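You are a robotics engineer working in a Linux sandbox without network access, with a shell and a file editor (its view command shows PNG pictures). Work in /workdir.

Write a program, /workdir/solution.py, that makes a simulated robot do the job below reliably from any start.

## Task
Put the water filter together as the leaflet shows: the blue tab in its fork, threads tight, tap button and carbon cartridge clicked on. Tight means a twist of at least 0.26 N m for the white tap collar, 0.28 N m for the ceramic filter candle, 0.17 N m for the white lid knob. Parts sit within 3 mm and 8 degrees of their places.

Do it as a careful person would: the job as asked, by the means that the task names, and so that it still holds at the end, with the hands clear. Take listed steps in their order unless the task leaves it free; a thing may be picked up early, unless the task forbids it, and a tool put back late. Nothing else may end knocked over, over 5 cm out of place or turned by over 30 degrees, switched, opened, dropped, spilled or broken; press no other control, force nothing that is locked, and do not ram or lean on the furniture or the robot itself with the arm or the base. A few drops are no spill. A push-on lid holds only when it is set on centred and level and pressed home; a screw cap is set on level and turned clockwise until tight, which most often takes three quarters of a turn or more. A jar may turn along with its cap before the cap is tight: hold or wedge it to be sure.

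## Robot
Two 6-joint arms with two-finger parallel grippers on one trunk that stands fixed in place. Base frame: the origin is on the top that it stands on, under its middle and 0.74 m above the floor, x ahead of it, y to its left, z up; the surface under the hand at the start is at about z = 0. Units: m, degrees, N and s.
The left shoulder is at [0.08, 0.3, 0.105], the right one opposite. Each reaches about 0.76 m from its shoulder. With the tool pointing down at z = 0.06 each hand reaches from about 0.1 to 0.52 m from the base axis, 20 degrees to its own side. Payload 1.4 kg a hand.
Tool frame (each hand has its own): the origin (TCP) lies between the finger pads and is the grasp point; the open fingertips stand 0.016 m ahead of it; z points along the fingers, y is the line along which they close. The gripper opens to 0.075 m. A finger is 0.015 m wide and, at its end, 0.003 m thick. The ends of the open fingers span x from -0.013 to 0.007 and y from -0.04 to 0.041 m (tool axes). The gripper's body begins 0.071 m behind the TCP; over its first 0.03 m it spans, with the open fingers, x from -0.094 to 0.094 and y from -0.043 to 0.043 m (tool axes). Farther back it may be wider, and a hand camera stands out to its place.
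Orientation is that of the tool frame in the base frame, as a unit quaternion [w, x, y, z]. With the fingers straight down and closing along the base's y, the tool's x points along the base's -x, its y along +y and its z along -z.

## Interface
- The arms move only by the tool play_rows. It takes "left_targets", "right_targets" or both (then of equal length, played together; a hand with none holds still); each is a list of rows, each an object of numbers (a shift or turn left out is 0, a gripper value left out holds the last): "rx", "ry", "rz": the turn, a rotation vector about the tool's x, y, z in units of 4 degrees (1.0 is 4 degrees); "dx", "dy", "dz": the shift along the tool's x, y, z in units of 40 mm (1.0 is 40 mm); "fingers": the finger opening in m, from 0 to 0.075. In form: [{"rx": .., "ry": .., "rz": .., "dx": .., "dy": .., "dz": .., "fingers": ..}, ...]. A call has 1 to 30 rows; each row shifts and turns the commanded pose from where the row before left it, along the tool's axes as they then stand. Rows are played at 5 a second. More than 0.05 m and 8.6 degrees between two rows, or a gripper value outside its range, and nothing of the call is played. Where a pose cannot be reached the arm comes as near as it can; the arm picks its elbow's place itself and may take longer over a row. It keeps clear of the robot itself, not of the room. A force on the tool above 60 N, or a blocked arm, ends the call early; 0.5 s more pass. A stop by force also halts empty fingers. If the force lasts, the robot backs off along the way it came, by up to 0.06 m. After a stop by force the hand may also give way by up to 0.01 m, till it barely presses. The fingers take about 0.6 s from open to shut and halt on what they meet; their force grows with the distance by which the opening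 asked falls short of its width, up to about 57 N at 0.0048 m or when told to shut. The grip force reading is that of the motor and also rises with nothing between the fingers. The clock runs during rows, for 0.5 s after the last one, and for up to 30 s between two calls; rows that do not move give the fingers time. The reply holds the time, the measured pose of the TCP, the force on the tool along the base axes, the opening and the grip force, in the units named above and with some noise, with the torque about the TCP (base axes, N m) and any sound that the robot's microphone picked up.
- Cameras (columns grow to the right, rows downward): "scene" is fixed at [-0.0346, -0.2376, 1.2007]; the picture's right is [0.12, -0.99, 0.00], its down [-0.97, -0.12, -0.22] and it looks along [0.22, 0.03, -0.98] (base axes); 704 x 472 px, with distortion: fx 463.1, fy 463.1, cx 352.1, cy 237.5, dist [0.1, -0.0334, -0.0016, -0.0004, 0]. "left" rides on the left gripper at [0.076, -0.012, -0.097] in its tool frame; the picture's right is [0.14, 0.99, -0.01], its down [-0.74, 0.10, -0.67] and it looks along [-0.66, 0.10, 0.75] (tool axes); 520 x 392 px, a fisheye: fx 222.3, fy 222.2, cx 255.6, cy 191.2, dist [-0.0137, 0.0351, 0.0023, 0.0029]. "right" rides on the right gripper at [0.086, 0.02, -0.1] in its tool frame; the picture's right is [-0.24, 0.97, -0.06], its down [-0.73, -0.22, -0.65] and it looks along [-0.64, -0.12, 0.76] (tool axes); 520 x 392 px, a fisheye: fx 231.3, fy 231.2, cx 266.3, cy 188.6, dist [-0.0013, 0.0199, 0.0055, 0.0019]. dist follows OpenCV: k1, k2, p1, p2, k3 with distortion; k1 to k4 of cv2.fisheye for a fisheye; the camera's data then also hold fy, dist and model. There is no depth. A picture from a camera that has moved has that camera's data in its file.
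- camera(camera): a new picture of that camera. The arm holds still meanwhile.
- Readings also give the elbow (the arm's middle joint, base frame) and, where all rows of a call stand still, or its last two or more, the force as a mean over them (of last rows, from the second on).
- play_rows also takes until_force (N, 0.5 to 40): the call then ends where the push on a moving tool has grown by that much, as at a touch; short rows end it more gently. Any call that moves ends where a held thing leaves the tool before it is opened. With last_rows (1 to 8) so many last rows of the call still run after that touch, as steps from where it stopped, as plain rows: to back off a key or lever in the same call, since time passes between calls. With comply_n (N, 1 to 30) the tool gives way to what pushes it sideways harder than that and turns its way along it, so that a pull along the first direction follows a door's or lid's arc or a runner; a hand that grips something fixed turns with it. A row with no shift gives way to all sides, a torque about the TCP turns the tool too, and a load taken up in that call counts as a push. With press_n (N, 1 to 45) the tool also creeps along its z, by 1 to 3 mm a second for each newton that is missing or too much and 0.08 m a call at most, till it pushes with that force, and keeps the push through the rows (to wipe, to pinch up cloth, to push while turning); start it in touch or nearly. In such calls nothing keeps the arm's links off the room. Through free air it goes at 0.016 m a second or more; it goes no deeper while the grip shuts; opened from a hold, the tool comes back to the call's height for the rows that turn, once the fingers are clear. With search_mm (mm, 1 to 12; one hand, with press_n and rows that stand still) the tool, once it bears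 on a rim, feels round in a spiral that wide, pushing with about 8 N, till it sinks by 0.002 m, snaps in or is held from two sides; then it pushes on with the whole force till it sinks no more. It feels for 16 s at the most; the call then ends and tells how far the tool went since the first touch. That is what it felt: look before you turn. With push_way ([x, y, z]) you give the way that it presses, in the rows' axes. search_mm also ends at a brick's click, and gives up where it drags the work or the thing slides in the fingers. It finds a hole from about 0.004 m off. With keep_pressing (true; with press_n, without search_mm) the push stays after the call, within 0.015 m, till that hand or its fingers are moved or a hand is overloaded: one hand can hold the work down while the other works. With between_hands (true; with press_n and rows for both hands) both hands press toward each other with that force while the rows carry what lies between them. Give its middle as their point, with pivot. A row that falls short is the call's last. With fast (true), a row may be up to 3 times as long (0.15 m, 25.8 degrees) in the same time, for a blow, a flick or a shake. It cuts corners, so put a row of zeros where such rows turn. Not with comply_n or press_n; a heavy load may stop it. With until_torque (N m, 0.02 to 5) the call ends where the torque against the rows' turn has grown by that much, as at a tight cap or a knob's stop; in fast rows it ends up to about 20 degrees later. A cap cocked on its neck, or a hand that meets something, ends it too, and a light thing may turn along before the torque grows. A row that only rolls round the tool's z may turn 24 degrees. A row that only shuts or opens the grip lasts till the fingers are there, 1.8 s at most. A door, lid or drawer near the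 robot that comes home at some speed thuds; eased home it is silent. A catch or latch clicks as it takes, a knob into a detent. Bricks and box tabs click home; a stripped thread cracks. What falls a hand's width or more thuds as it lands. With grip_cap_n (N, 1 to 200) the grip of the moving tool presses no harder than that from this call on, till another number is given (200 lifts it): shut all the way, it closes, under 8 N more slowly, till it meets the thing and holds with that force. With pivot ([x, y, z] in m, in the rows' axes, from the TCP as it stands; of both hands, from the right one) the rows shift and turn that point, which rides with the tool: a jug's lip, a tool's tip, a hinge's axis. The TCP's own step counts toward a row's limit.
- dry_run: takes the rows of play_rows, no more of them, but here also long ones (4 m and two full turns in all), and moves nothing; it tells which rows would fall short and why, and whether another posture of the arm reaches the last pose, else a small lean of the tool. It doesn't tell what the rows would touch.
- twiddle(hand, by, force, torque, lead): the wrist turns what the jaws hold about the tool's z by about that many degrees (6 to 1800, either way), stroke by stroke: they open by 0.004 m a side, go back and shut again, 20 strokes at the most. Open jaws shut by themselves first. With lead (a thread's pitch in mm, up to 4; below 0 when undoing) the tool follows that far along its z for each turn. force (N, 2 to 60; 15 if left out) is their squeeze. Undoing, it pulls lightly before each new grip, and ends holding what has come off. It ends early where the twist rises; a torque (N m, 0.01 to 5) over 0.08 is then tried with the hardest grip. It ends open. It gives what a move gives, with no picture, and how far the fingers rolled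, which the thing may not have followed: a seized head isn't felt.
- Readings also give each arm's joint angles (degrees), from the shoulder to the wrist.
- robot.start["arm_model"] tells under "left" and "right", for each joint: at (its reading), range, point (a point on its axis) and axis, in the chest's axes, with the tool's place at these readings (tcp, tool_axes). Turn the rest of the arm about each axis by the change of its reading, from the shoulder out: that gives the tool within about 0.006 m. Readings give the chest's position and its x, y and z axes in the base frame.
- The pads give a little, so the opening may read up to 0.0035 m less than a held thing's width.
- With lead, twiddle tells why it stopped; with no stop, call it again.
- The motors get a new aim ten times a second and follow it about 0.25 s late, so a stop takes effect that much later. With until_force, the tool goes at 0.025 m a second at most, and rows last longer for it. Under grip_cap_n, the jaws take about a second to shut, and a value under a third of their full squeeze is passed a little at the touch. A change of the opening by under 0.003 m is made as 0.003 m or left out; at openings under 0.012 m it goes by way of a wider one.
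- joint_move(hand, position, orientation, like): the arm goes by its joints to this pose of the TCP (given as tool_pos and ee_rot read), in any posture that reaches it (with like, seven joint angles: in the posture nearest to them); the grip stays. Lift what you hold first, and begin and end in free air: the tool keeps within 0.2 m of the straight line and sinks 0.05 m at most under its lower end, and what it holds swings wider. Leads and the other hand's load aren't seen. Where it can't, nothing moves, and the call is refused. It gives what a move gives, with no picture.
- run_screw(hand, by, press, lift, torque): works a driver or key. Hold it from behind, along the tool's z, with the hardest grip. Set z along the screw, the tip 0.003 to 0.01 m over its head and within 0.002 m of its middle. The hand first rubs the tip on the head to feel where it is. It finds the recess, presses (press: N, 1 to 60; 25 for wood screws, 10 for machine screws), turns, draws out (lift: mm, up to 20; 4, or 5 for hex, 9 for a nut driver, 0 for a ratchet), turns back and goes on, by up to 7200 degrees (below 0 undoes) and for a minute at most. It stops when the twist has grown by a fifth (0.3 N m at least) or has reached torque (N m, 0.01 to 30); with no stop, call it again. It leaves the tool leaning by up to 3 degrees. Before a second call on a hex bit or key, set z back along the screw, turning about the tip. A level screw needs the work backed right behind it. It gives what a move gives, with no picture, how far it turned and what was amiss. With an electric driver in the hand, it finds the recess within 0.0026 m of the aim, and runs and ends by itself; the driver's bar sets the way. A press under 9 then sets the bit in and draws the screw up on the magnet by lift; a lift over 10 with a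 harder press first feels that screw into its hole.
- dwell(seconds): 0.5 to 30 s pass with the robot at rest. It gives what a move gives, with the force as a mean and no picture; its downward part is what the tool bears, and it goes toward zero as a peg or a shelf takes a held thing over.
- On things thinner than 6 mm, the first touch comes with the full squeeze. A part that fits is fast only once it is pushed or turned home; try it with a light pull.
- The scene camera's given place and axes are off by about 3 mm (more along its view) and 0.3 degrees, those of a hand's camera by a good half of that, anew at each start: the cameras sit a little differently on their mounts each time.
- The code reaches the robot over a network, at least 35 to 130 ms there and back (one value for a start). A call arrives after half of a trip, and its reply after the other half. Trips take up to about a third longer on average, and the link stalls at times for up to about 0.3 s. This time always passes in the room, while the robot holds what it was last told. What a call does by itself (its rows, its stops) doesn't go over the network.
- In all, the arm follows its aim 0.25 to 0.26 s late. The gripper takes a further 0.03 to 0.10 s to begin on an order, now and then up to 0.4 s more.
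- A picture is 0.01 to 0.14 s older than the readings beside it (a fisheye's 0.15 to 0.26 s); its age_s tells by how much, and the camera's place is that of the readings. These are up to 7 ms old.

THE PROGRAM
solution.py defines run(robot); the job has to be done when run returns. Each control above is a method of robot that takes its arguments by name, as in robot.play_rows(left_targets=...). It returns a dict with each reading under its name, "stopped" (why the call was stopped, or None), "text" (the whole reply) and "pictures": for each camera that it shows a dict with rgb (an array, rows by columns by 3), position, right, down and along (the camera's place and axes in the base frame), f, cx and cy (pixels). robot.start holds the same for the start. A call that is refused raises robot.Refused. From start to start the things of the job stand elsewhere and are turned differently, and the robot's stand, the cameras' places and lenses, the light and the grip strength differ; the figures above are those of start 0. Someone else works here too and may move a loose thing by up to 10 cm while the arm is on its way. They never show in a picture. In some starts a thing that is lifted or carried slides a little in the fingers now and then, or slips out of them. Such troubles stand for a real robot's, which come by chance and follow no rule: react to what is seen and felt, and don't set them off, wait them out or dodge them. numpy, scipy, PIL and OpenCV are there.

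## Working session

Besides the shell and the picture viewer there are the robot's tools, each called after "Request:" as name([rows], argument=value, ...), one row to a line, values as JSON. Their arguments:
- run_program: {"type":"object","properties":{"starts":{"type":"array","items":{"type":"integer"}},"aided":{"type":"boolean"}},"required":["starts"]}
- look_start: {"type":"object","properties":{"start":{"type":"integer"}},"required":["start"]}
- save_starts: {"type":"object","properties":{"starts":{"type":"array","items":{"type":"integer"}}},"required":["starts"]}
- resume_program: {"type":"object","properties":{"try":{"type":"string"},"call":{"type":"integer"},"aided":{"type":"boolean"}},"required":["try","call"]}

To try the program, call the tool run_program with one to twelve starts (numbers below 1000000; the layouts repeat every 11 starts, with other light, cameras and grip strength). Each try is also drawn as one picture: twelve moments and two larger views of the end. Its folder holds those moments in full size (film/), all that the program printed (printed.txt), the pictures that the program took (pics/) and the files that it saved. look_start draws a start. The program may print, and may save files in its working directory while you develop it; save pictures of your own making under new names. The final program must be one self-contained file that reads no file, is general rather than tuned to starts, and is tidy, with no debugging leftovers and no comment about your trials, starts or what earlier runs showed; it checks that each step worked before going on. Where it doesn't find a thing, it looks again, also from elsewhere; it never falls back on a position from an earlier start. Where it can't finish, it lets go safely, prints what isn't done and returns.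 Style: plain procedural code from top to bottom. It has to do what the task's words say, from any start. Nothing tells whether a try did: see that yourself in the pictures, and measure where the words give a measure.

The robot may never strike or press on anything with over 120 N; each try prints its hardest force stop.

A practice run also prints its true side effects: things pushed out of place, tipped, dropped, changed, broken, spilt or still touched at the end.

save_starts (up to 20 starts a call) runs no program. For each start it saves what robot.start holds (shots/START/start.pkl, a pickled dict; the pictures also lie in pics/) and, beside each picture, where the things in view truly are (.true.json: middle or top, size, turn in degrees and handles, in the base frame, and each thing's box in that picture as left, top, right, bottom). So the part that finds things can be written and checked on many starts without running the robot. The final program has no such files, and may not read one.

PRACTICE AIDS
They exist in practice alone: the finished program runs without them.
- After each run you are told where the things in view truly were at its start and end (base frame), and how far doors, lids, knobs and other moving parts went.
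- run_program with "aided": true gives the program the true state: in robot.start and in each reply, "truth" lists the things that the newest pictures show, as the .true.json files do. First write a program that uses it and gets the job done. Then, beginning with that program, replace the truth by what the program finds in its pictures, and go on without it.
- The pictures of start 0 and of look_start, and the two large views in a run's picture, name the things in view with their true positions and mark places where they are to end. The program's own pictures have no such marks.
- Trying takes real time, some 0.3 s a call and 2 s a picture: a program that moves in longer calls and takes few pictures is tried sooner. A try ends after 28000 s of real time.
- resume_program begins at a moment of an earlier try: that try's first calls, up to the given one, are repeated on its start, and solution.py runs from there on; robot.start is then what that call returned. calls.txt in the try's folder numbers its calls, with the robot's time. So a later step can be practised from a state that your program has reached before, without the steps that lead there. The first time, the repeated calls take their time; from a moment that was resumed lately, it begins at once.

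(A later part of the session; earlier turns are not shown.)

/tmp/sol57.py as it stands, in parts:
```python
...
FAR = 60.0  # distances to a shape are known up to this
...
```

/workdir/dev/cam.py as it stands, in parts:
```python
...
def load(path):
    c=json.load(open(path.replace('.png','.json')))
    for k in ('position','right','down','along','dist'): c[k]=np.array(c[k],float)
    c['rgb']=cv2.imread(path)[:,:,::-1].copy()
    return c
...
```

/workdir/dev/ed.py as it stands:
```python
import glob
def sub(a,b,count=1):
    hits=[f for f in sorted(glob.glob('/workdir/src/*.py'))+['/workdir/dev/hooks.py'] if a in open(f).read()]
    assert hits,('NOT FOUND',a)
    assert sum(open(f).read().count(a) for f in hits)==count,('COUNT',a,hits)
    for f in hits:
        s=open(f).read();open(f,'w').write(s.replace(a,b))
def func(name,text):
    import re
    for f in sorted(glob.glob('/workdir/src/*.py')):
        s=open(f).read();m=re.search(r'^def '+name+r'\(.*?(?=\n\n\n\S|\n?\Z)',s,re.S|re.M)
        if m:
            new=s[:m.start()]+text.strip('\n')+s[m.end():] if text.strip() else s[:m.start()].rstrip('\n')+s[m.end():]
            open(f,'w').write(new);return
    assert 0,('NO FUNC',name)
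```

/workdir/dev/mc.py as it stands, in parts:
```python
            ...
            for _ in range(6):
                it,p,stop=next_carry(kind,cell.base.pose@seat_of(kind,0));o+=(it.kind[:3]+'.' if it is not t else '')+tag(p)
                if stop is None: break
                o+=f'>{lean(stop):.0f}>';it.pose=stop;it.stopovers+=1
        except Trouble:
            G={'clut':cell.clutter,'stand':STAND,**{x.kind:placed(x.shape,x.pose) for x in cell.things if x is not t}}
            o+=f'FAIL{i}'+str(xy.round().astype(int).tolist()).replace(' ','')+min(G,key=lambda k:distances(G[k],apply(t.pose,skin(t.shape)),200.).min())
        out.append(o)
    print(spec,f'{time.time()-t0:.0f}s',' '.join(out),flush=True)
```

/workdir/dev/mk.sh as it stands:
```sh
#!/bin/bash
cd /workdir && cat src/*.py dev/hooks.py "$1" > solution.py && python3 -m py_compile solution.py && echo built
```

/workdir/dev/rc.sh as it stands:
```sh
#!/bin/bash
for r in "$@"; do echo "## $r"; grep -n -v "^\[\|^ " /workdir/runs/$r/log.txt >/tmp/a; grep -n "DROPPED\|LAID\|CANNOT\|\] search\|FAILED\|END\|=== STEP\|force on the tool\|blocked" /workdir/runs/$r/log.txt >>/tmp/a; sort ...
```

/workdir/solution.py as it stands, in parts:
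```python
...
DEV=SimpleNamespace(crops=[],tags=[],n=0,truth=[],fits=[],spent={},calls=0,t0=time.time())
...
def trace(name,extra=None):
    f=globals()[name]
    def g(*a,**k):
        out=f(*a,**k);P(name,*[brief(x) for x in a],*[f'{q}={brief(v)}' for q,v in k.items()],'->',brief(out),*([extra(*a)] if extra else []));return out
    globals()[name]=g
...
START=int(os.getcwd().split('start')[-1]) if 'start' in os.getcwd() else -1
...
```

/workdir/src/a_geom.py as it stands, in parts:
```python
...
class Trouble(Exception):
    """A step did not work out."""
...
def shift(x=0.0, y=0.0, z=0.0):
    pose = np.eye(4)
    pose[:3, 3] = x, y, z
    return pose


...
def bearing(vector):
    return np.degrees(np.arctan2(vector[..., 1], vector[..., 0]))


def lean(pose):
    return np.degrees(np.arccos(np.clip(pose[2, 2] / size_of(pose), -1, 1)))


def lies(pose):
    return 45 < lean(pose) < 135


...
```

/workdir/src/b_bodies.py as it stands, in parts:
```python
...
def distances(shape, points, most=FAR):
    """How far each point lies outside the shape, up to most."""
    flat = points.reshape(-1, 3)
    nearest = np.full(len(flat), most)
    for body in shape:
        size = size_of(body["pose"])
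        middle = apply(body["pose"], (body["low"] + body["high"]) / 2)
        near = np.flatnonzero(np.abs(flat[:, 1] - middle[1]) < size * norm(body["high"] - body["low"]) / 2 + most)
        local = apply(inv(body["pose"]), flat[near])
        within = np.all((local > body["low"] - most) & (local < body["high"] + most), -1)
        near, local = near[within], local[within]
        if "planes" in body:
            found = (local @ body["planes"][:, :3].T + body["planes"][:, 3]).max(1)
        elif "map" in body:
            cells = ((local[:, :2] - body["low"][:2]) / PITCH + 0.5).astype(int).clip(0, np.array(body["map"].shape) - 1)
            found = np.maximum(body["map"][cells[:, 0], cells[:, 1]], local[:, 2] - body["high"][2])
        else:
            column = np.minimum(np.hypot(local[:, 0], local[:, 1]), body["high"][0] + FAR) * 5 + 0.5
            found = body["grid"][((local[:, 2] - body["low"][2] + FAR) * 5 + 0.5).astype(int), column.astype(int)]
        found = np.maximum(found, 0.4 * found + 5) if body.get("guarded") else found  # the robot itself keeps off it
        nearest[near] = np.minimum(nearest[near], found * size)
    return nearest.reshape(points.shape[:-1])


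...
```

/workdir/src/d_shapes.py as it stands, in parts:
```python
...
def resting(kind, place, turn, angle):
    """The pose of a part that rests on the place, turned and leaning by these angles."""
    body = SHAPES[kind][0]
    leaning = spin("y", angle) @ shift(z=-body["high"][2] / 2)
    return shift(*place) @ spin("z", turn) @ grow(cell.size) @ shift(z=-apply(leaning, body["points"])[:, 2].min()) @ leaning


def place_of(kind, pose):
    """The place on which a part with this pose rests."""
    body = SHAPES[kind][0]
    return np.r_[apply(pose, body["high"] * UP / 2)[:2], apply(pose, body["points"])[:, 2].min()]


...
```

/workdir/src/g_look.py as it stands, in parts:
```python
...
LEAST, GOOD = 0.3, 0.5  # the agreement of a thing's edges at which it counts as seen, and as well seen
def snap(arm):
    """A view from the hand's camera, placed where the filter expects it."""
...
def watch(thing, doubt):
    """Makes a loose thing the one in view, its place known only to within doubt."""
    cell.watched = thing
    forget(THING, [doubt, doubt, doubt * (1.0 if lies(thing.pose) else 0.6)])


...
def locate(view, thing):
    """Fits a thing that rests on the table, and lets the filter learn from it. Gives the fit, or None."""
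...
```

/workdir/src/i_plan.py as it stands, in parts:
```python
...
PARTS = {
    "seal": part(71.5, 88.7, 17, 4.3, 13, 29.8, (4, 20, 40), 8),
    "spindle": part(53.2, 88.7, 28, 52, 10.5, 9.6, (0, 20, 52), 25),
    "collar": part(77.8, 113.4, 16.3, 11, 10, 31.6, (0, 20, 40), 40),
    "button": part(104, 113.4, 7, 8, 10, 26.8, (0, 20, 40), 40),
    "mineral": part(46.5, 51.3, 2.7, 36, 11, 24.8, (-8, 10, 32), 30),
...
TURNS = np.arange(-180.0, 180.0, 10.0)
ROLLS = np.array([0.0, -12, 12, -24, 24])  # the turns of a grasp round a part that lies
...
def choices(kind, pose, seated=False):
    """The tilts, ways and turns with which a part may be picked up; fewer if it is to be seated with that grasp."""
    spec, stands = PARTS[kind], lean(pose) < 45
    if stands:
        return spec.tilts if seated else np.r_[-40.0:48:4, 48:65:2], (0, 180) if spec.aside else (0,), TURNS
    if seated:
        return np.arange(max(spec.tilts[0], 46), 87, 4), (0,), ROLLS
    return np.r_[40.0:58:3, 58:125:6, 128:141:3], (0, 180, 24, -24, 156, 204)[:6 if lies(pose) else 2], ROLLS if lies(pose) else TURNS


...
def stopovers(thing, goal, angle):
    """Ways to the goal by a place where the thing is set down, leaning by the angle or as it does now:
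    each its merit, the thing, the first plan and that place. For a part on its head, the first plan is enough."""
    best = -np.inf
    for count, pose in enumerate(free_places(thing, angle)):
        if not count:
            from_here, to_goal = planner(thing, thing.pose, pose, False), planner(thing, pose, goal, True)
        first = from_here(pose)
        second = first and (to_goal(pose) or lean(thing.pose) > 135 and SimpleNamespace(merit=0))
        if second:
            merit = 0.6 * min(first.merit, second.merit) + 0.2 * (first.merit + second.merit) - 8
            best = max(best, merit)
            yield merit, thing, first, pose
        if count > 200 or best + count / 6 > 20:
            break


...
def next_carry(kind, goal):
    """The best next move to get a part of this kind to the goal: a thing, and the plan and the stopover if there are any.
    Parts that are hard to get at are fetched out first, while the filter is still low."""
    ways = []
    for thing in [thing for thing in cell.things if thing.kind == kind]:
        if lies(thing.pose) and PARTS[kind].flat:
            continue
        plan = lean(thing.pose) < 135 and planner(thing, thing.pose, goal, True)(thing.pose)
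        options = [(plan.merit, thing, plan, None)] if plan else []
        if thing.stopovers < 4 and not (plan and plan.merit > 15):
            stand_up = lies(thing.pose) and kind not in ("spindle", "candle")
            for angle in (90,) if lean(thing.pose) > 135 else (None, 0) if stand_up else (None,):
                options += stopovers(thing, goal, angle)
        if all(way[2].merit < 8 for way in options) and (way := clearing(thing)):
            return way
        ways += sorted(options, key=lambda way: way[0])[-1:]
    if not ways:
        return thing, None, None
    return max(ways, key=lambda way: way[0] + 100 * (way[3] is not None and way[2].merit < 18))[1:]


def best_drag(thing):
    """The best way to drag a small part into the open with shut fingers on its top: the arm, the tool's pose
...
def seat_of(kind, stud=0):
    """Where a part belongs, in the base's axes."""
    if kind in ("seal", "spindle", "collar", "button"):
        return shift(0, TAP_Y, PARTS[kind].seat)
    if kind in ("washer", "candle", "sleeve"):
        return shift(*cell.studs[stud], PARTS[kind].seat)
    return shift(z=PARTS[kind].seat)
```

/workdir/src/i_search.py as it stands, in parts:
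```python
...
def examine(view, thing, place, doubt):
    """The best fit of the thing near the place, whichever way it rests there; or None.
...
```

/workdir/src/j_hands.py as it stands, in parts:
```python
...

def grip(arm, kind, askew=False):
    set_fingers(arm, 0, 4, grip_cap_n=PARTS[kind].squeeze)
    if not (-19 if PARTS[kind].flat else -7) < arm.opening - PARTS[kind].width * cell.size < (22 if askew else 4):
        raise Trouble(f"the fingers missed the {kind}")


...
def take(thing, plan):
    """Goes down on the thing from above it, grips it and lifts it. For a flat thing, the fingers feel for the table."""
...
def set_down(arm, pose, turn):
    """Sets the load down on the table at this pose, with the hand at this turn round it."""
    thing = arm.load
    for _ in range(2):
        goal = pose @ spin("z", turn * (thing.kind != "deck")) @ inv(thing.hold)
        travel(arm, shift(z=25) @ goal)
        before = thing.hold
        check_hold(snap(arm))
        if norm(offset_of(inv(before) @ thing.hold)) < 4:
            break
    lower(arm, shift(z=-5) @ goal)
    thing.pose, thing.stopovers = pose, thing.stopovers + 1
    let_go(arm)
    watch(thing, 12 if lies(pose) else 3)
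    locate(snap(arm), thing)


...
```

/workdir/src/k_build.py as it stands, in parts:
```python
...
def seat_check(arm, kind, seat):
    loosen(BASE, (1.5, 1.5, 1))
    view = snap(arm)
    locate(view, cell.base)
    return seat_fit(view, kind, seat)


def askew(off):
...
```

```bash
cd /workdir && cat > /tmp/ed1.py <<'E'
exec(open('/workdir/dev/ed.py').read())
sub('askew=False','slanting=False');sub('22 if askew','22 if slanting')
s=open('/workdir/dev/mc.py').read()
s=s.replace("seat_of(kind,0));o+=","""seat_of(kind,0))
                if not p:
                    d=best_drag(t)
                    if not d: raise Trouble()
                    o+=f'D{180-lean(d[1]):.0f}>';t.pose=shift(*d[2]*0.8)@t.pose;continue
                o+=""").replace("""it.stopovers+=1
        except""","""it.stopovers+=1
            else: raise Trouble()
        except""").replace("' '.join(out)","len(out),' '.join(o for o in out if 'D' in o or 'FAIL' in o)")
open('/workdir/dev/mc.py','w').write(s)
E
python3 /tmp/ed1.py; (python3 dev/mc.py 1 33 candle:90 seal:0 seal:90 > /tmp/a1 2>&1 & python3 dev/mc.py 1 22 spindle:82.6 collar:180 washer:0 > /tmp/a2 2>&1; wait; cat /tmp/a1 /tmp/a2)
```

```text
candle:90 68s 33 D5>l31t88>90>r32t62/100 D5>l10t112>90>l32t62/120 D20>r27t88>90>l32t66/120
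seal:0 49s 33 D35>l28t40
Traceback (most recent call last):
  File "/workdir/dev/mc.py", line 33, in <module>
    else: raise Trouble()
          ^^^^^^^^^^^^^^^
Trouble

During handling of the above exception, another exception occurred:

Traceback (most recent call last):
  File "/workdir/dev/mc.py", line 36, in <module>
    o+=f'FAIL{i}'+str(xy.round().astype(int).tolist()).replace(' ','')+min(G,key=lambda k:distances(G[k],apply(t.pose,skin(t.shape)),200.).min())
                                                                       ~~~^^^^^^^^^^^^^^^^^^^^^^^^^^^^^^^^^^^^^^^^^^^^^^^^^^^^^^^^^^^^^^^^^^^^^^^
  File "/workdir/dev/mc.py", line 36, in <lambda>
    o+=f'FAIL{i}'+str(xy.round().astype(int).tolist()).replace(' ','')+min(G,key=lambda k:distances(G[k],apply(t.pose,skin(t.shape)),200.).min())
                                                                                          ~~~~~~~~~^^^^^^^^^^^^^^^^^^^^^^^^^^^^^^^^^^^^^^^
  File "/workdir/src/b_bodies.py", line 77, in distances
    found = body["grid"][((local[:, 2] - body["low"][2] + FAR) * 5 + 0.5).astype(int), column.astype(int)]
            ~~~~~~~~~~~~^^^^^^^^^^^^^^^^^^^^^^^^^^^^^^^^^^^^^^^^^^^^^^^^^^^^^^^^^^^^^^^^^^^^^^^^^^^^^^^^^^
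IndexError: index 1340 is out of bounds for axis 0 with size 1066
spindle:82.6 55s 22 D20>r28t100>83>r26t46 D20>l18t131>83>r26t78
Traceback (most recent call last):
  File "/workdir/dev/mc.py", line 33, in <module>
    else: raise Trouble()
          ^^^^^^^^^^^^^^^
Trouble

During handling of the above exception, another exception occurred:

Traceback (most recent call last):
  File "/workdir/dev/mc.py", line 36, in <module>
    o+=f'FAIL{i}'+str(xy.round().astype(int).tolist()).replace(' ','')+min(G,key=lambda k:distances(G[k],apply(t.pose,skin(t.shape)),200.).min())
                                                                       ~~~^^^^^^^^^^^^^^^^^^^^^^^^^^^^^^^^^^^^^^^^^^^^^^^^^^^^^^^^^^^^^^^^^^^^^^^
  File "/workdir/dev/mc.py", line 36, in <lambda>
    o+=f'FAIL{i}'+str(xy.round().astype(int).tolist()).replace(' ','')+min(G,key=lambda k:distances(G[k],apply(t.pose,skin(t.shape)),200.).min())
                                                                                          ~~~~~~~~~^^^^^^^^^^^^^^^^^^^^^^^^^^^^^^^^^^^^^^^
  File "/workdir/src/b_bodies.py", line 77, in distances
    found = body["grid"][((local[:, 2] - body["low"][2] + FAR) * 5 + 0.5).astype(int), column.astype(int)]
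            ~~~~~~~~~~~~^^^^^^^^^^^^^^^^^^^^^^^^^^^^^^^^^^^^^^^^^^^^^^^^^^^^^^^^^^^^^^^^^^^^^^^^^^^^^^^^^^
IndexError: index 1497 is out of bounds for axis 0 with size 1066
```

```bash
cd /workdir && cat > /tmp/ed1.py <<'E'
exec(open('/workdir/dev/ed.py').read())
sub('''            column = np.minimum(np.hypot(local[:, 0], local[:, 1]), body["high"][0] + FAR) * 5 + 0.5
            found = body["grid"][((local[:, 2] - body["low"][2] + FAR) * 5 + 0.5).astype(int), column.astype(int)]''',
'''            cells = (np.stack([local[:, 2] - body["low"][2] + FAR, np.hypot(local[:, 0], local[:, 1])]) * 5 + 0.5).astype(int)
            found = body["grid"].take(np.ravel_multi_index(cells, body["grid"].shape, mode="clip"))''')
s=open('/workdir/dev/mc.py').read()
s=s.replace("t.pose=shift(*d[2]*0.8)@t.pose;","t.pose=shift(*d[2]*0.8)@(resting(kind,place_of(kind,t.pose),0,0) if PARTS[kind].flat else t.pose);")
open('/workdir/dev/mc.py','w').write(s)
E
python3 /tmp/ed1.py; (python3 dev/mc.py 1 22 seal:90 washer:0 sleeve:90 knob:73 > /tmp/a1 2>&1 & python3 dev/mc.py 1 22 collar:180 button:90 knob:180 > /tmp/a2 2>&1; wait; cat /tmp/a1 /tmp/a2)
```

```text
seal:90 63s 22 D20>l29t40 D5>l32t20 D5>l32t20 D35>l32t20 D20>l33t20 D5>l29t40 D20>r28t12 D35>l18t40 D20>l31t28 FAIL9[432,483]tank D35>l27t4 D35>l27t40 D20>r33t20 FAIL13[472,324]tank FAIL14[418,185]tank D5>l33t20 D50>l24t4 D35>l28t36 D5>l33t20 D20>l28t36 D5>l31t16 D20>r31t36
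washer:0 68s 22 FAIL10[458,265]base D50>l18t0>0>l20t24
sleeve:90 91s 22 D5>l28t82>90>r28t82 D20>l20t94>90>r28t78 D5>l28t82>90>l30t50
Traceback (most recent call last):
  File "/workdir/dev/mc.py", line 19, in <module>
    rng=np.random.default_rng(i);at(i%11,kind);same=[t for t in cell.things if t.kind==kind];t=same[0]
                                                                                               ~~~~^^^
IndexError: list index out of range
collar:180 245s 22 car.l31t36>0>D20>D5>D5>D5>D5>FAIL1[252,455]washer D5>l14t49>90>l22t62/80 D20>l12t140>90>r22t58/80 D20>D20>D20>D20>D5>D5>FAIL5[396,-427]clut D20>r10t140>90>r25t74/100 tan.l34t54>0>D5>D5>D5>D5>D5>FAIL7[394,363]base min.r27t48>0>D20>D20>D20>D20>D20>FAIL8[373,262]base D20>car.l33t8>0>D5>D5>D5>D5>FAIL10[458,265]base D20>r10t140>90>l24t62/90 D20>l12t140>90>r22t58/80 D50>D35>D20>D5>D5>D5>FAIL16[454,183]base D35>r11t140>90>r25t74/100 was.l26t24>0>D5>D5>D5>D5>D5>FAIL19[143,-174]base can.l26t94>90>D5>D5>D5>D5>D5>FAIL21[295,-285]clut
button:90 96s 22 D5>l29t74 D5>r21t82 D20>r18t82 D20>l21t106>90>r29t78 D20>l28t54 D50>l25t58>90>r27t78
Traceback (most recent call last):
  File "/workdir/dev/mc.py", line 19, in <module>
    rng=np.random.default_rng(i);at(i%11,kind);same=[t for t in cell.things if t.kind==kind];t=same[0]
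                                                                                               ~~~~^^^
IndexError: list index out of range
```

```bash
cd /workdir && cat > /tmp/ed1.py <<'E'
exec(open('/workdir/dev/ed.py').read())
sub('''            for angle in (90,) if lean(thing.pose) > 135 else (None, 0) if stand_up else (None,):
                options += stopovers(thing, goal, angle)
''','''            options += stopovers(thing, goal, 90) if lean(thing.pose) > 135 else stopovers(thing, goal, 0) if stand_up else []
            options += [] if options and lean(thing.pose) > 135 else stopovers(thing, goal, None)
''')
sub('''    return np.r_[40.0:58:3, 58:125:6, 128:141:3], (0, 180, 24, -24, 156, 204)[:6 if lies(pose) else 2], ROLLS if lies(pose) else TURNS''',
'''    tilts = np.r_[40.0:58:3, 58:125:6, 128:141:3]
    return (tilts, (0, 180, 24, -24, 156, 204), ROLLS) if lies(pose) else (np.r_[10, 25, tilts], (0, 180), TURNS)''')
E
python3 /tmp/ed1.py; (python3 dev/mc.py 1 11 collar:180 > /tmp/a1 2>&1 & python3 dev/mc.py 1 11 button:180 > /tmp/a2 2>&1; wait; cat /tmp/a1 /tmp/a2)
```

```text
collar:180 171s 11 l19t43>180>l32t40>180>l32t40>180>l32t40>180>D20>D20>FAIL1[252,455]base r22t25>180>r34t25>180>r34t25>180>r34t25>180>D5>D5>FAIL3[176,-224]washer l26t43>180>r33t10>180>r34t25>180>r34t25>180>D20>D5>FAIL4[65,27]clut r28t10>180>r34t25>180>r34t25>180>r34t25>180>D5>D5>FAIL5[396,-427]sleeve l23t43>180>l34t25>180>l34t25>180>l34t25>180>D5>D5>FAIL7[394,363]washer l20t40>180>l33t10>180>l34t25>180>l34t25>180>D5>D5>FAIL8[373,262]base D20>l20t10>180>l33t10>180>l33t10>180>l33t10>180>D5>FAIL10[458,265]sleeve
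button:180 207s 11 l18t40>180>l32t40>180>l32t40>180>l32t40>180>D20>D5>FAIL1[250,456]carbon r20t25>180>r34t25>180>r34t25>180>r34t25>180>D5>D5>FAIL3[178,-223]washer l23t43>180>r33t10>180>r34t25>180>r34t25>180>D20>D5>FAIL4[64,25]clut D5>r32t10>180>r34t25>180>r34t25>180>r34t25>180>D5>FAIL5[232,-293]sleeve r34t25>180>r34t25>180>r34t25>180>r34t25>180>D5>D5>FAIL6[294,-171]sleeve l23t25>180>l34t25>180>l34t25>180>l34t25>180>D5>D5>FAIL8[369,257]sleeve tan.l27t64>0>l34t25>180>l34t25>180>l34t25>180>l34t25>180>D5>FAIL9[432,483]sleeve D20>l25t10>180>l34t25>180>l34t25>180>l34t25>180>D20>FAIL10[454,263]mineral
```

```bash
cd /workdir && cat > /tmp/ed1.py <<'E'
exec(open('/workdir/dev/ed.py').read())
sub('''stopovers(thing, goal, 90) if lean''','''stopovers(thing, goal, 104) if lean''')
sub('''(np.r_[10, 25, tilts], (0, 180), TURNS)''','''(np.r_[10, 25, 31:47:3, 134:153:3], (0, 180), TURNS)''')
sub('''    tilts = np.r_[40.0:58:3, 58:125:6, 128:141:3]
    return (tilts, (0, 180, 24, -24, 156, 204), ROLLS) if lies(pose) else (np.r_[10, 25, 31:47:3, 134:153:3], (0, 180), TURNS)''',
'''    if lies(pose):
        return np.r_[40.0:58:3, 58:125:6, 128:141:3], (0, 180, 24, -24, 156, 204), ROLLS
    return np.r_[-44.0:-24:3, 10, 25:47:3], (180,), TURNS''')
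sub('''    watch(thing, 12 if lies(pose) else 3)
    locate(snap(arm), thing)''','''    view = snap(arm)
    if lies(pose) and (found := examine(view, thing, place_of(thing.kind, pose), 10)) and found.score > LEAST:
        thing.pose = found.pose
    watch(thing, 3)
    locate(view, thing)''')
sub('''        second = first and (to_goal(pose) or lean(thing.pose) > 135 and SimpleNamespace(merit=0))''','''        second = first and (to_goal(pose) or lean(thing.pose) > 135 and SimpleNamespace(merit=0))''')
s=open('/workdir/dev/mc.py').read()
s=s.replace("it.pose=stop;","it.pose=stop if abs(lean(stop)-104)>1 else resting(kind,place_of(kind,stop),bearing(stop[:3,2]),90);").replace("if 'D' in o or","if angle=='180' or 'D' in o or")
open('/workdir/dev/mc.py','w').write(s)
E
python3 /tmp/ed1.py; (python3 dev/mc.py 1 9 collar:180 > /tmp/a1 2>&1 & python3 dev/mc.py 1 9 button:180 > /tmp/a2 2>&1; wait; cat /tmp/a1 /tmp/a2)
```

```text
collar:180 27s 9 l15t34>104>r26t62/120 l15t46>104>l24t62/90 r30t40>104>r22t70/80 l18t43>104>l22t62/80 l21t46>104>r22t58/80 r14t34>104>r15t58/50 r28t43>104>r25t58/100 l10t43>104>l15t54/40 l15t40>104>l19t70/110
button:180 15s 9 l16t37>104>l28t74 l17t37>104>r22t82 r25t43>104>r28t74 l17t43>104>l28t74 l21t46>104>r29t66 D5>l28t40>104>r27t78 l28t43>104>l28t70 l20t43>104>r26t82 l20t40>104>l27t78
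```

```bash
cd /workdir && cat >> exp/drop.py <<'E'
DEV.miss=[3.5] if START%11 in(1,8) else []
_align=align
def align(arm,seat,height):
    if arm.load.kind=='seal' and DEV.miss: seat=seat@shift(*np.roll([DEV.miss.pop(),0],START%2))
    _align(arm,seat,height)
trace('askew')
E
dev/mk.sh exp/drop.py && python3 -m pyflakes solution.py 2>/dev/null | head
```

```text
built
```

Request:
run_program(starts=[3,1,6,8], aided=true)

```text
start 3: the program ran to its end; ended at 788 s after 407 calls; force stops 0; side effects: none; picture: runs/063_start3/film.png
truly, at the start (base frame, m): filter base middle [0.414, -0.049, 0.06], turned -75.0 degrees; red tap seal middle [0.135, -0.32, 0.001], turned -10.0 degrees; tap spindle middle [0.463, -0.379, 0.028], turned 150.0 degrees; mineral stone cartridge middle [0.149, 0.201, 0.018], turned -159.0 degrees; candle deck middle [0.583, 0.403, 0.02], turned -77.0 degrees; black rubber washer middle [0.337, 0.147, 0.001], turned 64.0 degrees; blue mesh sleeve middle [0.384, 0.47, 0.032], turned 106.0 degrees; blue mesh sleeve middle [0.331, 0.42, 0.032], turned 93.0 degrees; black rubber washer middle [0.308, -0.311, 0.001], turned 119.0 degrees; blue mesh sleeve middle [0.092, -0.127, 0.032], turned -43.0 degrees; clear upper tank middle [0.473, 0.207, 0.054], turned -116.0 degrees; blue filter lid middle [0.447, -0.239, 0.021], turned 84.0 degrees; white tap collar middle [0.253, 0.299, 0.008], turned -9.0 degrees; blue tap button middle [0.156, 0.35, 0.007], turned -50.0 degrees; black carbon cartridge middle [0.391, 0.362, 0.013], turned -98.0 degrees; ceramic filter candle middle [0.332, -0.173, 0.017], turned -96.0 degrees
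truly, at the end (base frame, m): filter base middle [0.412, -0.05, 0.06], turned -76.0 degrees; red tap seal middle [0.318, -0.065, 0.071], turned 157.0 degrees; mineral stone cartridge middle [0.433, -0.037, 0.062], turned 164.0 degrees; candle deck middle [0.583, 0.403, 0.02], turned -77.0 degrees; black rubber washer middle [0.337, 0.147, 0.001], turned 64.0 degrees; blue mesh sleeve middle [0.384, 0.47, 0.032], turned 106.0 degrees; black rubber washer middle [0.132, -0.417, 0.001], turned 30.0 degrees; blue mesh sleeve middle [0.331, 0.42, 0.032], turned 93.0 degrees; black rubber washer middle [0.308, -0.311, 0.001], turned 119.0 degrees; blue mesh sleeve middle [0.092, -0.127, 0.032], turned -43.0 degrees; clear upper tank middle [0.473, 0.207, 0.054], turned -116.0 degrees; blue filter lid middle [0.447, -0.239, 0.021], turned 84.0 degrees; white tap collar middle [0.318, -0.065, 0.083], turned -152.0 degrees; blue tap button middle [0.319, -0.065, 0.107], turned 174.0 degrees; black carbon cartridge middle [0.433, -0.037, 0.087], turned -124.0 degrees; ceramic filter candle middle [0.299, -0.231, 0.017], turned -4.0 degrees

start 1: the program ran to its end; ended at 1493 s after 621 calls; force stops 0; side effects: filter stones on the floor; picture: runs/063_start1/film.png
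truly, at the start (base frame, m): filter base middle [0.375, -0.085, 0.055], turned -92.0 degrees; red tap seal middle [0.402, -0.522, -0.007], turned -153.0 degrees; tap spindle middle [0.152, 0.049, 0.021], turned 112.0 degrees; mineral stone cartridge middle [0.315, 0.079, 0.011], turned -59.0 degrees; candle deck middle [0.494, 0.333, 0.013], turned -74.0 degrees; black rubber washer middle [0.318, -0.426, -0.007], turned -156.0 degrees; blue mesh sleeve middle [0.539, 0.001, 0.025], turned -160.0 degrees; black rubber washer middle [0.121, 0.121, -0.007], turned 76.0 degrees; blue mesh sleeve middle [0.228, -0.465, 0.025], turned 158.0 degrees; black rubber washer middle [0.189, -0.243, -0.007], turned 2.0 degrees; blue mesh sleeve middle [0.496, -0.498, 0.025], turned 3.0 degrees; clear upper tank middle [0.477, 0.133, 0.049], turned -70.0 degrees; blue filter lid middle [0.481, -0.332, 0.014], turned -141.0 degrees; white tap collar middle [0.118, 0.215, 0.001], turned 51.0 degrees; blue tap button middle [0.26, 0.262, 0.0], turned -105.0 degrees; black carbon cartridge middle [0.263, 0.35, 0.005], turned 139.0 degrees
truly, at the end (base frame, m): filter base middle [0.374, -0.085, 0.055], turned -92.0 degrees; candle deck middle [0.494, 0.333, 0.013], turned -74.0 degrees; black rubber washer middle [0.318, -0.426, -0.007], turned -156.0 degrees; blue mesh sleeve middle [0.539, 0.001, 0.025], turned -160.0 degrees; black rubber washer middle [0.12, 0.12, -0.007], turned 76.0 degrees; blue mesh sleeve middle [0.228, -0.465, 0.025], turned 158.0 degrees; black rubber washer middle [0.189, -0.243, -0.007], turned 2.0 degrees; blue mesh sleeve middle [0.496, -0.498, 0.025], turned 3.0 degrees; clear upper tank middle [0.667, -0.472, 0.049], turned -140.0 degrees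; blue filter lid middle [0.481, -0.332, 0.014], turned -141.0 degrees; white tap collar middle [0.276, -0.074, 0.079], turned -4.0 degrees; blue tap button middle [0.277, -0.074, 0.104], turned 168.0 degrees; black carbon cartridge middle [0.263, 0.35, 0.005], turned 139.0 degrees; ceramic filter candle middle [0.154, -0.406, 0.009], turned -76.0 degrees; ceramic filter candle middle [0.539, -0.126, 0.009], turned 68.0 degrees; ceramic filter candle middle [0.273, -0.295, 0.009], turned -72.0 degrees

start 6: the program ran to its end; ended at 565 s after 160 calls; force stops 0; side effects: none; picture: runs/063_start6/film.png
truly, at the start (base frame, m): filter base middle [0.341, -0.016, 0.061], turned -78.0 degrees; red tap seal middle [0.172, -0.004, 0.001], turned -61.0 degrees; tap spindle middle [0.271, 0.136, 0.028], turned -157.0 degrees; mineral stone cartridge middle [0.338, 0.214, 0.018], turned -98.0 degrees; candle deck middle [0.508, 0.499, 0.021], turned -87.0 degrees; black rubber washer middle [0.202, 0.152, 0.001], turned -155.0 degrees; blue mesh sleeve middle [0.308, 0.333, 0.032], turned -130.0 degrees; black rubber washer middle [0.263, -0.179, 0.001], turned 176.0 degrees; blue mesh sleeve middle [0.369, -0.424, 0.032], turned 19.0 degrees; black rubber washer middle [0.207, -0.149, 0.001], turned -65.0 degrees; blue mesh sleeve middle [0.205, -0.398, 0.032], turned 137.0 degrees; clear upper tank middle [0.486, 0.231, 0.055], turned 175.0 degrees; blue filter lid middle [0.454, -0.236, 0.022], turned -30.0 degrees; white tap collar middle [0.354, 0.283, 0.009], turned -110.0 degrees; blue tap button middle [0.152, 0.076, 0.008], turned -144.0 degrees; black carbon cartridge middle [0.146, 0.404, 0.013], turned -171.0 degrees
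truly, at the end (base frame, m): filter base middle [0.341, -0.015, 0.061], turned -78.0 degrees; red tap seal middle [0.199, -0.125, 0.004], turned -173.0 degrees; tap spindle middle [0.271, 0.136, 0.028], turned -157.0 degrees; mineral stone cartridge middle [0.338, 0.214, 0.018], turned -98.0 degrees; candle deck middle [0.508, 0.499, 0.021], turned -87.0 degrees; black rubber washer middle [0.202, 0.152, 0.001], turned -155.0 degrees; blue mesh sleeve middle [0.308, 0.333, 0.032], turned -130.0 degrees; black rubber washer middle [0.263, -0.179, 0.001], turned 176.0 degrees; blue mesh sleeve middle [0.369, -0.424, 0.032], turned 19.0 degrees; black rubber washer middle [0.207, -0.15, 0.001], turned -65.0 degrees; blue mesh sleeve middle [0.205, -0.398, 0.032], turned 137.0 degrees; clear upper tank middle [0.486, 0.231, 0.055], turned 175.0 degrees; blue filter lid middle [0.454, -0.236, 0.022], turned -30.0 degrees; white tap collar middle [0.354, 0.283, 0.009], turned -110.0 degrees; blue tap button middle [0.152, 0.076, 0.008], turned -144.0 degrees; black carbon cartridge middle [0.146, 0.404, 0.013], turned -171.0 degrees

start 8: the program ran to its end; ended at 702 s after 331 calls; force stops 0; side effects: none; picture: runs/063_start8/film.png
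truly, at the start (base frame, m): filter base middle [0.359, 0.028, 0.05], turned -103.0 degrees; red tap seal middle [0.234, -0.375, -0.005], turned -130.0 degrees; tap spindle middle [0.309, 0.198, 0.02], turned 177.0 degrees; mineral stone cartridge middle [0.34, 0.265, 0.01], turned 116.0 degrees; candle deck middle [0.466, -0.165, 0.013], turned -107.0 degrees; black rubber washer middle [0.154, -0.212, -0.005], turned -33.0 degrees; blue mesh sleeve middle [0.273, 0.532, 0.023], turned 3.0 degrees; black rubber washer middle [0.537, -0.065, -0.005], turned 138.0 degrees; blue mesh sleeve middle [0.32, -0.383, 0.023], turned -86.0 degrees; black rubber washer middle [0.567, 0.041, -0.005], turned 94.0 degrees; blue mesh sleeve middle [0.311, -0.281, 0.023], turned -15.0 degrees; clear upper tank middle [0.496, 0.247, 0.044], turned -92.0 degrees; blue filter lid middle [0.569, 0.486, 0.013], turned 12.0 degrees; white tap collar middle [0.166, 0.088, 0.002], turned 109.0 degrees; blue tap button middle [0.329, 0.318, 0.0], turned 132.0 degrees; black carbon cartridge middle [0.329, 0.395, 0.006], turned 162.0 degrees
truly, at the end (base frame, m): filter base middle [0.36, 0.031, 0.05], turned -105.0 degrees; red tap seal middle [0.277, 0.06, 0.06], turned -83.0 degrees; tap spindle middle [0.326, 0.121, 0.0], turned -34.0 degrees; mineral stone cartridge middle [0.34, 0.265, 0.01], turned 116.0 degrees; candle deck middle [0.466, -0.165, 0.013], turned -107.0 degrees; black rubber washer middle [0.154, -0.212, -0.005], turned -33.0 degrees; blue mesh sleeve middle [0.273, 0.532, 0.023], turned 3.0 degrees; black rubber washer middle [0.537, -0.065, -0.005], turned 138.0 degrees; blue mesh sleeve middle [0.32, -0.383, 0.023], turned -86.0 degrees; black rubber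 washer middle [0.567, 0.041, -0.005], turned 94.0 degrees; blue mesh sleeve middle [0.311, -0.281, 0.023], turned -15.0 degrees; clear upper tank middle [0.496, 0.247, 0.044], turned -92.0 degrees; blue filter lid middle [0.569, 0.486, 0.013], turned 12.0 degrees; white tap collar middle [0.277, 0.06, 0.072], turned 92.0 degrees; blue tap button middle [0.329, 0.318, 0.0], turned 132.0 degrees; black carbon cartridge middle [0.329, 0.395, 0.006], turned 162.0 degrees
```

```bash
cd /workdir; W=150 dev/rc.sh 063_start3 063_start1 063_start6 063_start8 | grep -v "^real\|for practice" | sed 's/ view -> None//'
```

```text
## 063_start3
[10|40] 0 ('seal', 0)
[30|77] DROPPED seal [ 232. -383.6 39. ]
[42|101] search seal [('seal[ 212. -381. -0.]', 0)] true [(([ 214., -381., 1.]), 0, 57.0, [-0.001, 0.004])]
[111|219] 1 ('spindle', 0)
[123|236] DROPPED spindle [ 450.6 -293. 114.6]
[135|261] search spindle [('spindle[ 447. -374. 3.]', 83)] true [(([ 433., -348., 7.]), 82, -163.0, [-0.009, 0.022])]
[175|335] LAID collar 90 [(([256., -60., 14.]), 90, -89.0, [-0.008, 0.035])]
[175|335] 2 ('collar', 0)
collar: no collar is to be seen
[189|369] search collar [('collar[250. -61. 15.]', 90)] true [(([256., -60., 14.]), 90, -89.0, [-0.008, 0.035])]
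[277|556] CANNOT LAY button
[277|556] 3 ('button', 0)
button: no button is to be seen
[302|626] search button [('button[158. 349. -1.]', 0)] true [(([156., 350., 7.]), 0, -50.0, [-0.001, 0.016])]
[350|700] 4 ('mineral', 0)
[373|734] 5 ('carbon', 0)
[407|788] END failed []
## 063_start1
[5|10] 0 ('seal', 0)
seal: the seal does not show in its place
seal: the seal did not sit well
[214|427] 1 ('spindle', 0)
[226|453] DROPPED spindle [275.8 -14.6 189.2]
[239|483] search spindle [('spindle[276. -15. -1.]', 83)] true [(([259., -41., -1.]), 82, 138.0, [-0.018, 0.016])]
[263|528] 2 ('collar', 0)
[273|548] DROPPED collar [147.3 123.7 56.6]
[285|574] search collar [('collar[146. 146. -6.]', 0)] true [(([143., 141., 4.]), 11, 26.0, [-0.01, 0.017])]
[371|748] 3 ('button', 0)
[380|768] DROPPED button [237.7 -33.8 183.3]
[393|796] search button [('button[250. -40. -6.]', 0)] true [(([250., -42., 0.]), 0, -180.0, [-0.009, 0.008])]
[434|863] 4 ('mineral', 0)
[445|888] DROPPED mineral [308.7 -56. 256.2]
[458|925] search mineral [('mineral[480. 11. 21.]', 90)] true [(([479., 25., 18.]), 90, -4.0, [-0.02, 0.056])]
mineral: the fingers missed the mineral
[521|1127] search mineral [('mineral[ 571. -437. 21.]', 90)] true [(([ 464., 620., -729.]), 0, -133.0, [-0.749, -0.71])]
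mineral: the mineral lay where no hand could grip it
[571|1311] search mineral [('mineral[ 640. -556. 21.]', 90)] true []
mineral: the mineral lay where no hand could grip it
[621|1493] search mineral [('mineral[ 677. -579. 21.]', 90)] true []
mineral: the mineral lay where no hand could grip it
[621|1493] FAILED mineral Trouble('the mineral could not be fitted')
## 063_start6
[10|39] 0 ('seal', 0)
[33|82] DROPPED seal [246.5 -26.9 117.4]
seal: no free way for the right arm
[98|328] search seal [] true [(([ 199., -125., 4.]), 12, -173.0, [-0.002, 0.01])]
seal: no seal is to be seen
seal: no free way for the right arm
[160|564] search seal [] true [(([ 199., -125., 4.]), 12, -173.0, [-0.002, 0.01])]
seal: no seal is to be seen
[160|564] FAILED seal Trouble('the seal could not be fitted')
## 063_start8
[5|10] 0 ('seal', 0)
seal: the seal slipped out of the fingers
[115|259] 1 ('spindle', 0)
spindle: the spindle slipped out of the fingers
[148|317] search spindle [('spindle[305. 200. -4.]', 0)] true [(([307., 197., 20.]), 0, 171.0, [-0.008, 0.047])]
[158|334] DROPPED spindle [304.7 162.7 114. ]
[170|358] search spindle [('spindle[311. 186. 0.]', 83)] true [(([307., 159., 0.]), 82, 179.0, [-0.013, 0.014])]
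[225|466] 2 ('collar', 0)
[233|488] DROPPED collar [271.3 56.4 132.2]
[246|517] search collar [('collar[273. -1. -4.]', 0)] true [(([272., -4., 2.]), 0, -56.0, [-0.008, 0.011])]
[331|701] CANNOT LAY button
[331|701] FAILED button AttributeError("'NoneType' object has no attribute 'kind'")
Traceback (most recent call last):
AttributeError: 'NoneType' object has no attribute 'kind'
```

```bash
cd /workdir && ls && wc -l src/*.py && ls runs | tail -8 && cat exp/full.py && cat dev/mk.sh
```

```text
__pycache__
dev
exp
old
pics
runs
shots
solution.py
src
start0
    92 src/a_geom.py
   123 src/b_bodies.py
   171 src/c_vision.py
    91 src/d_shapes.py
   120 src/e_arm.py
   221 src/f_motion.py
   150 src/g_look.py
   266 src/h_scene.py
   249 src/i_plan.py
    96 src/i_search.py
   175 src/j_hands.py
   345 src/k_build.py
    98 src/z_run.py
  2197 total
062_start1
062_start3
062_start6
062_start8
063_start1
063_start3
063_start6
063_start8
def experiment(robot):
    import traceback
    begin(robot);failed=[]
    for i,(kind,stud) in enumerate(STEPS):
        if kind in('collar','button') and 'spindle' in failed or kind=='button' and 'collar' in failed or kind=='carbon' and 'mineral' in failed: continue
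        try: steps(i,i+1)
        except Exception as e:
            failed.append(kind);P('FAILED',kind,repr(e))
            if not isinstance(e,Trouble): traceback.print_exc(file=sys.stdout)
            if kind in WIDE or len(failed)>3: break
            if any(a.load for a in cell.arms): recover(kind)
            else:
                for a in cell.arms: set_fingers(a,60);rise(a,50)
            cell.loose=None;show_on_filter()
    P('END failed',failed)
    for arm in cell.arms: park(arm)
ATTEMPTS=3;DEV.more=False
#!/bin/bash
cd /workdir && cat src/*.py dev/hooks.py "$1" > solution.py && python3 -m py_compile solution.py && echo built
```

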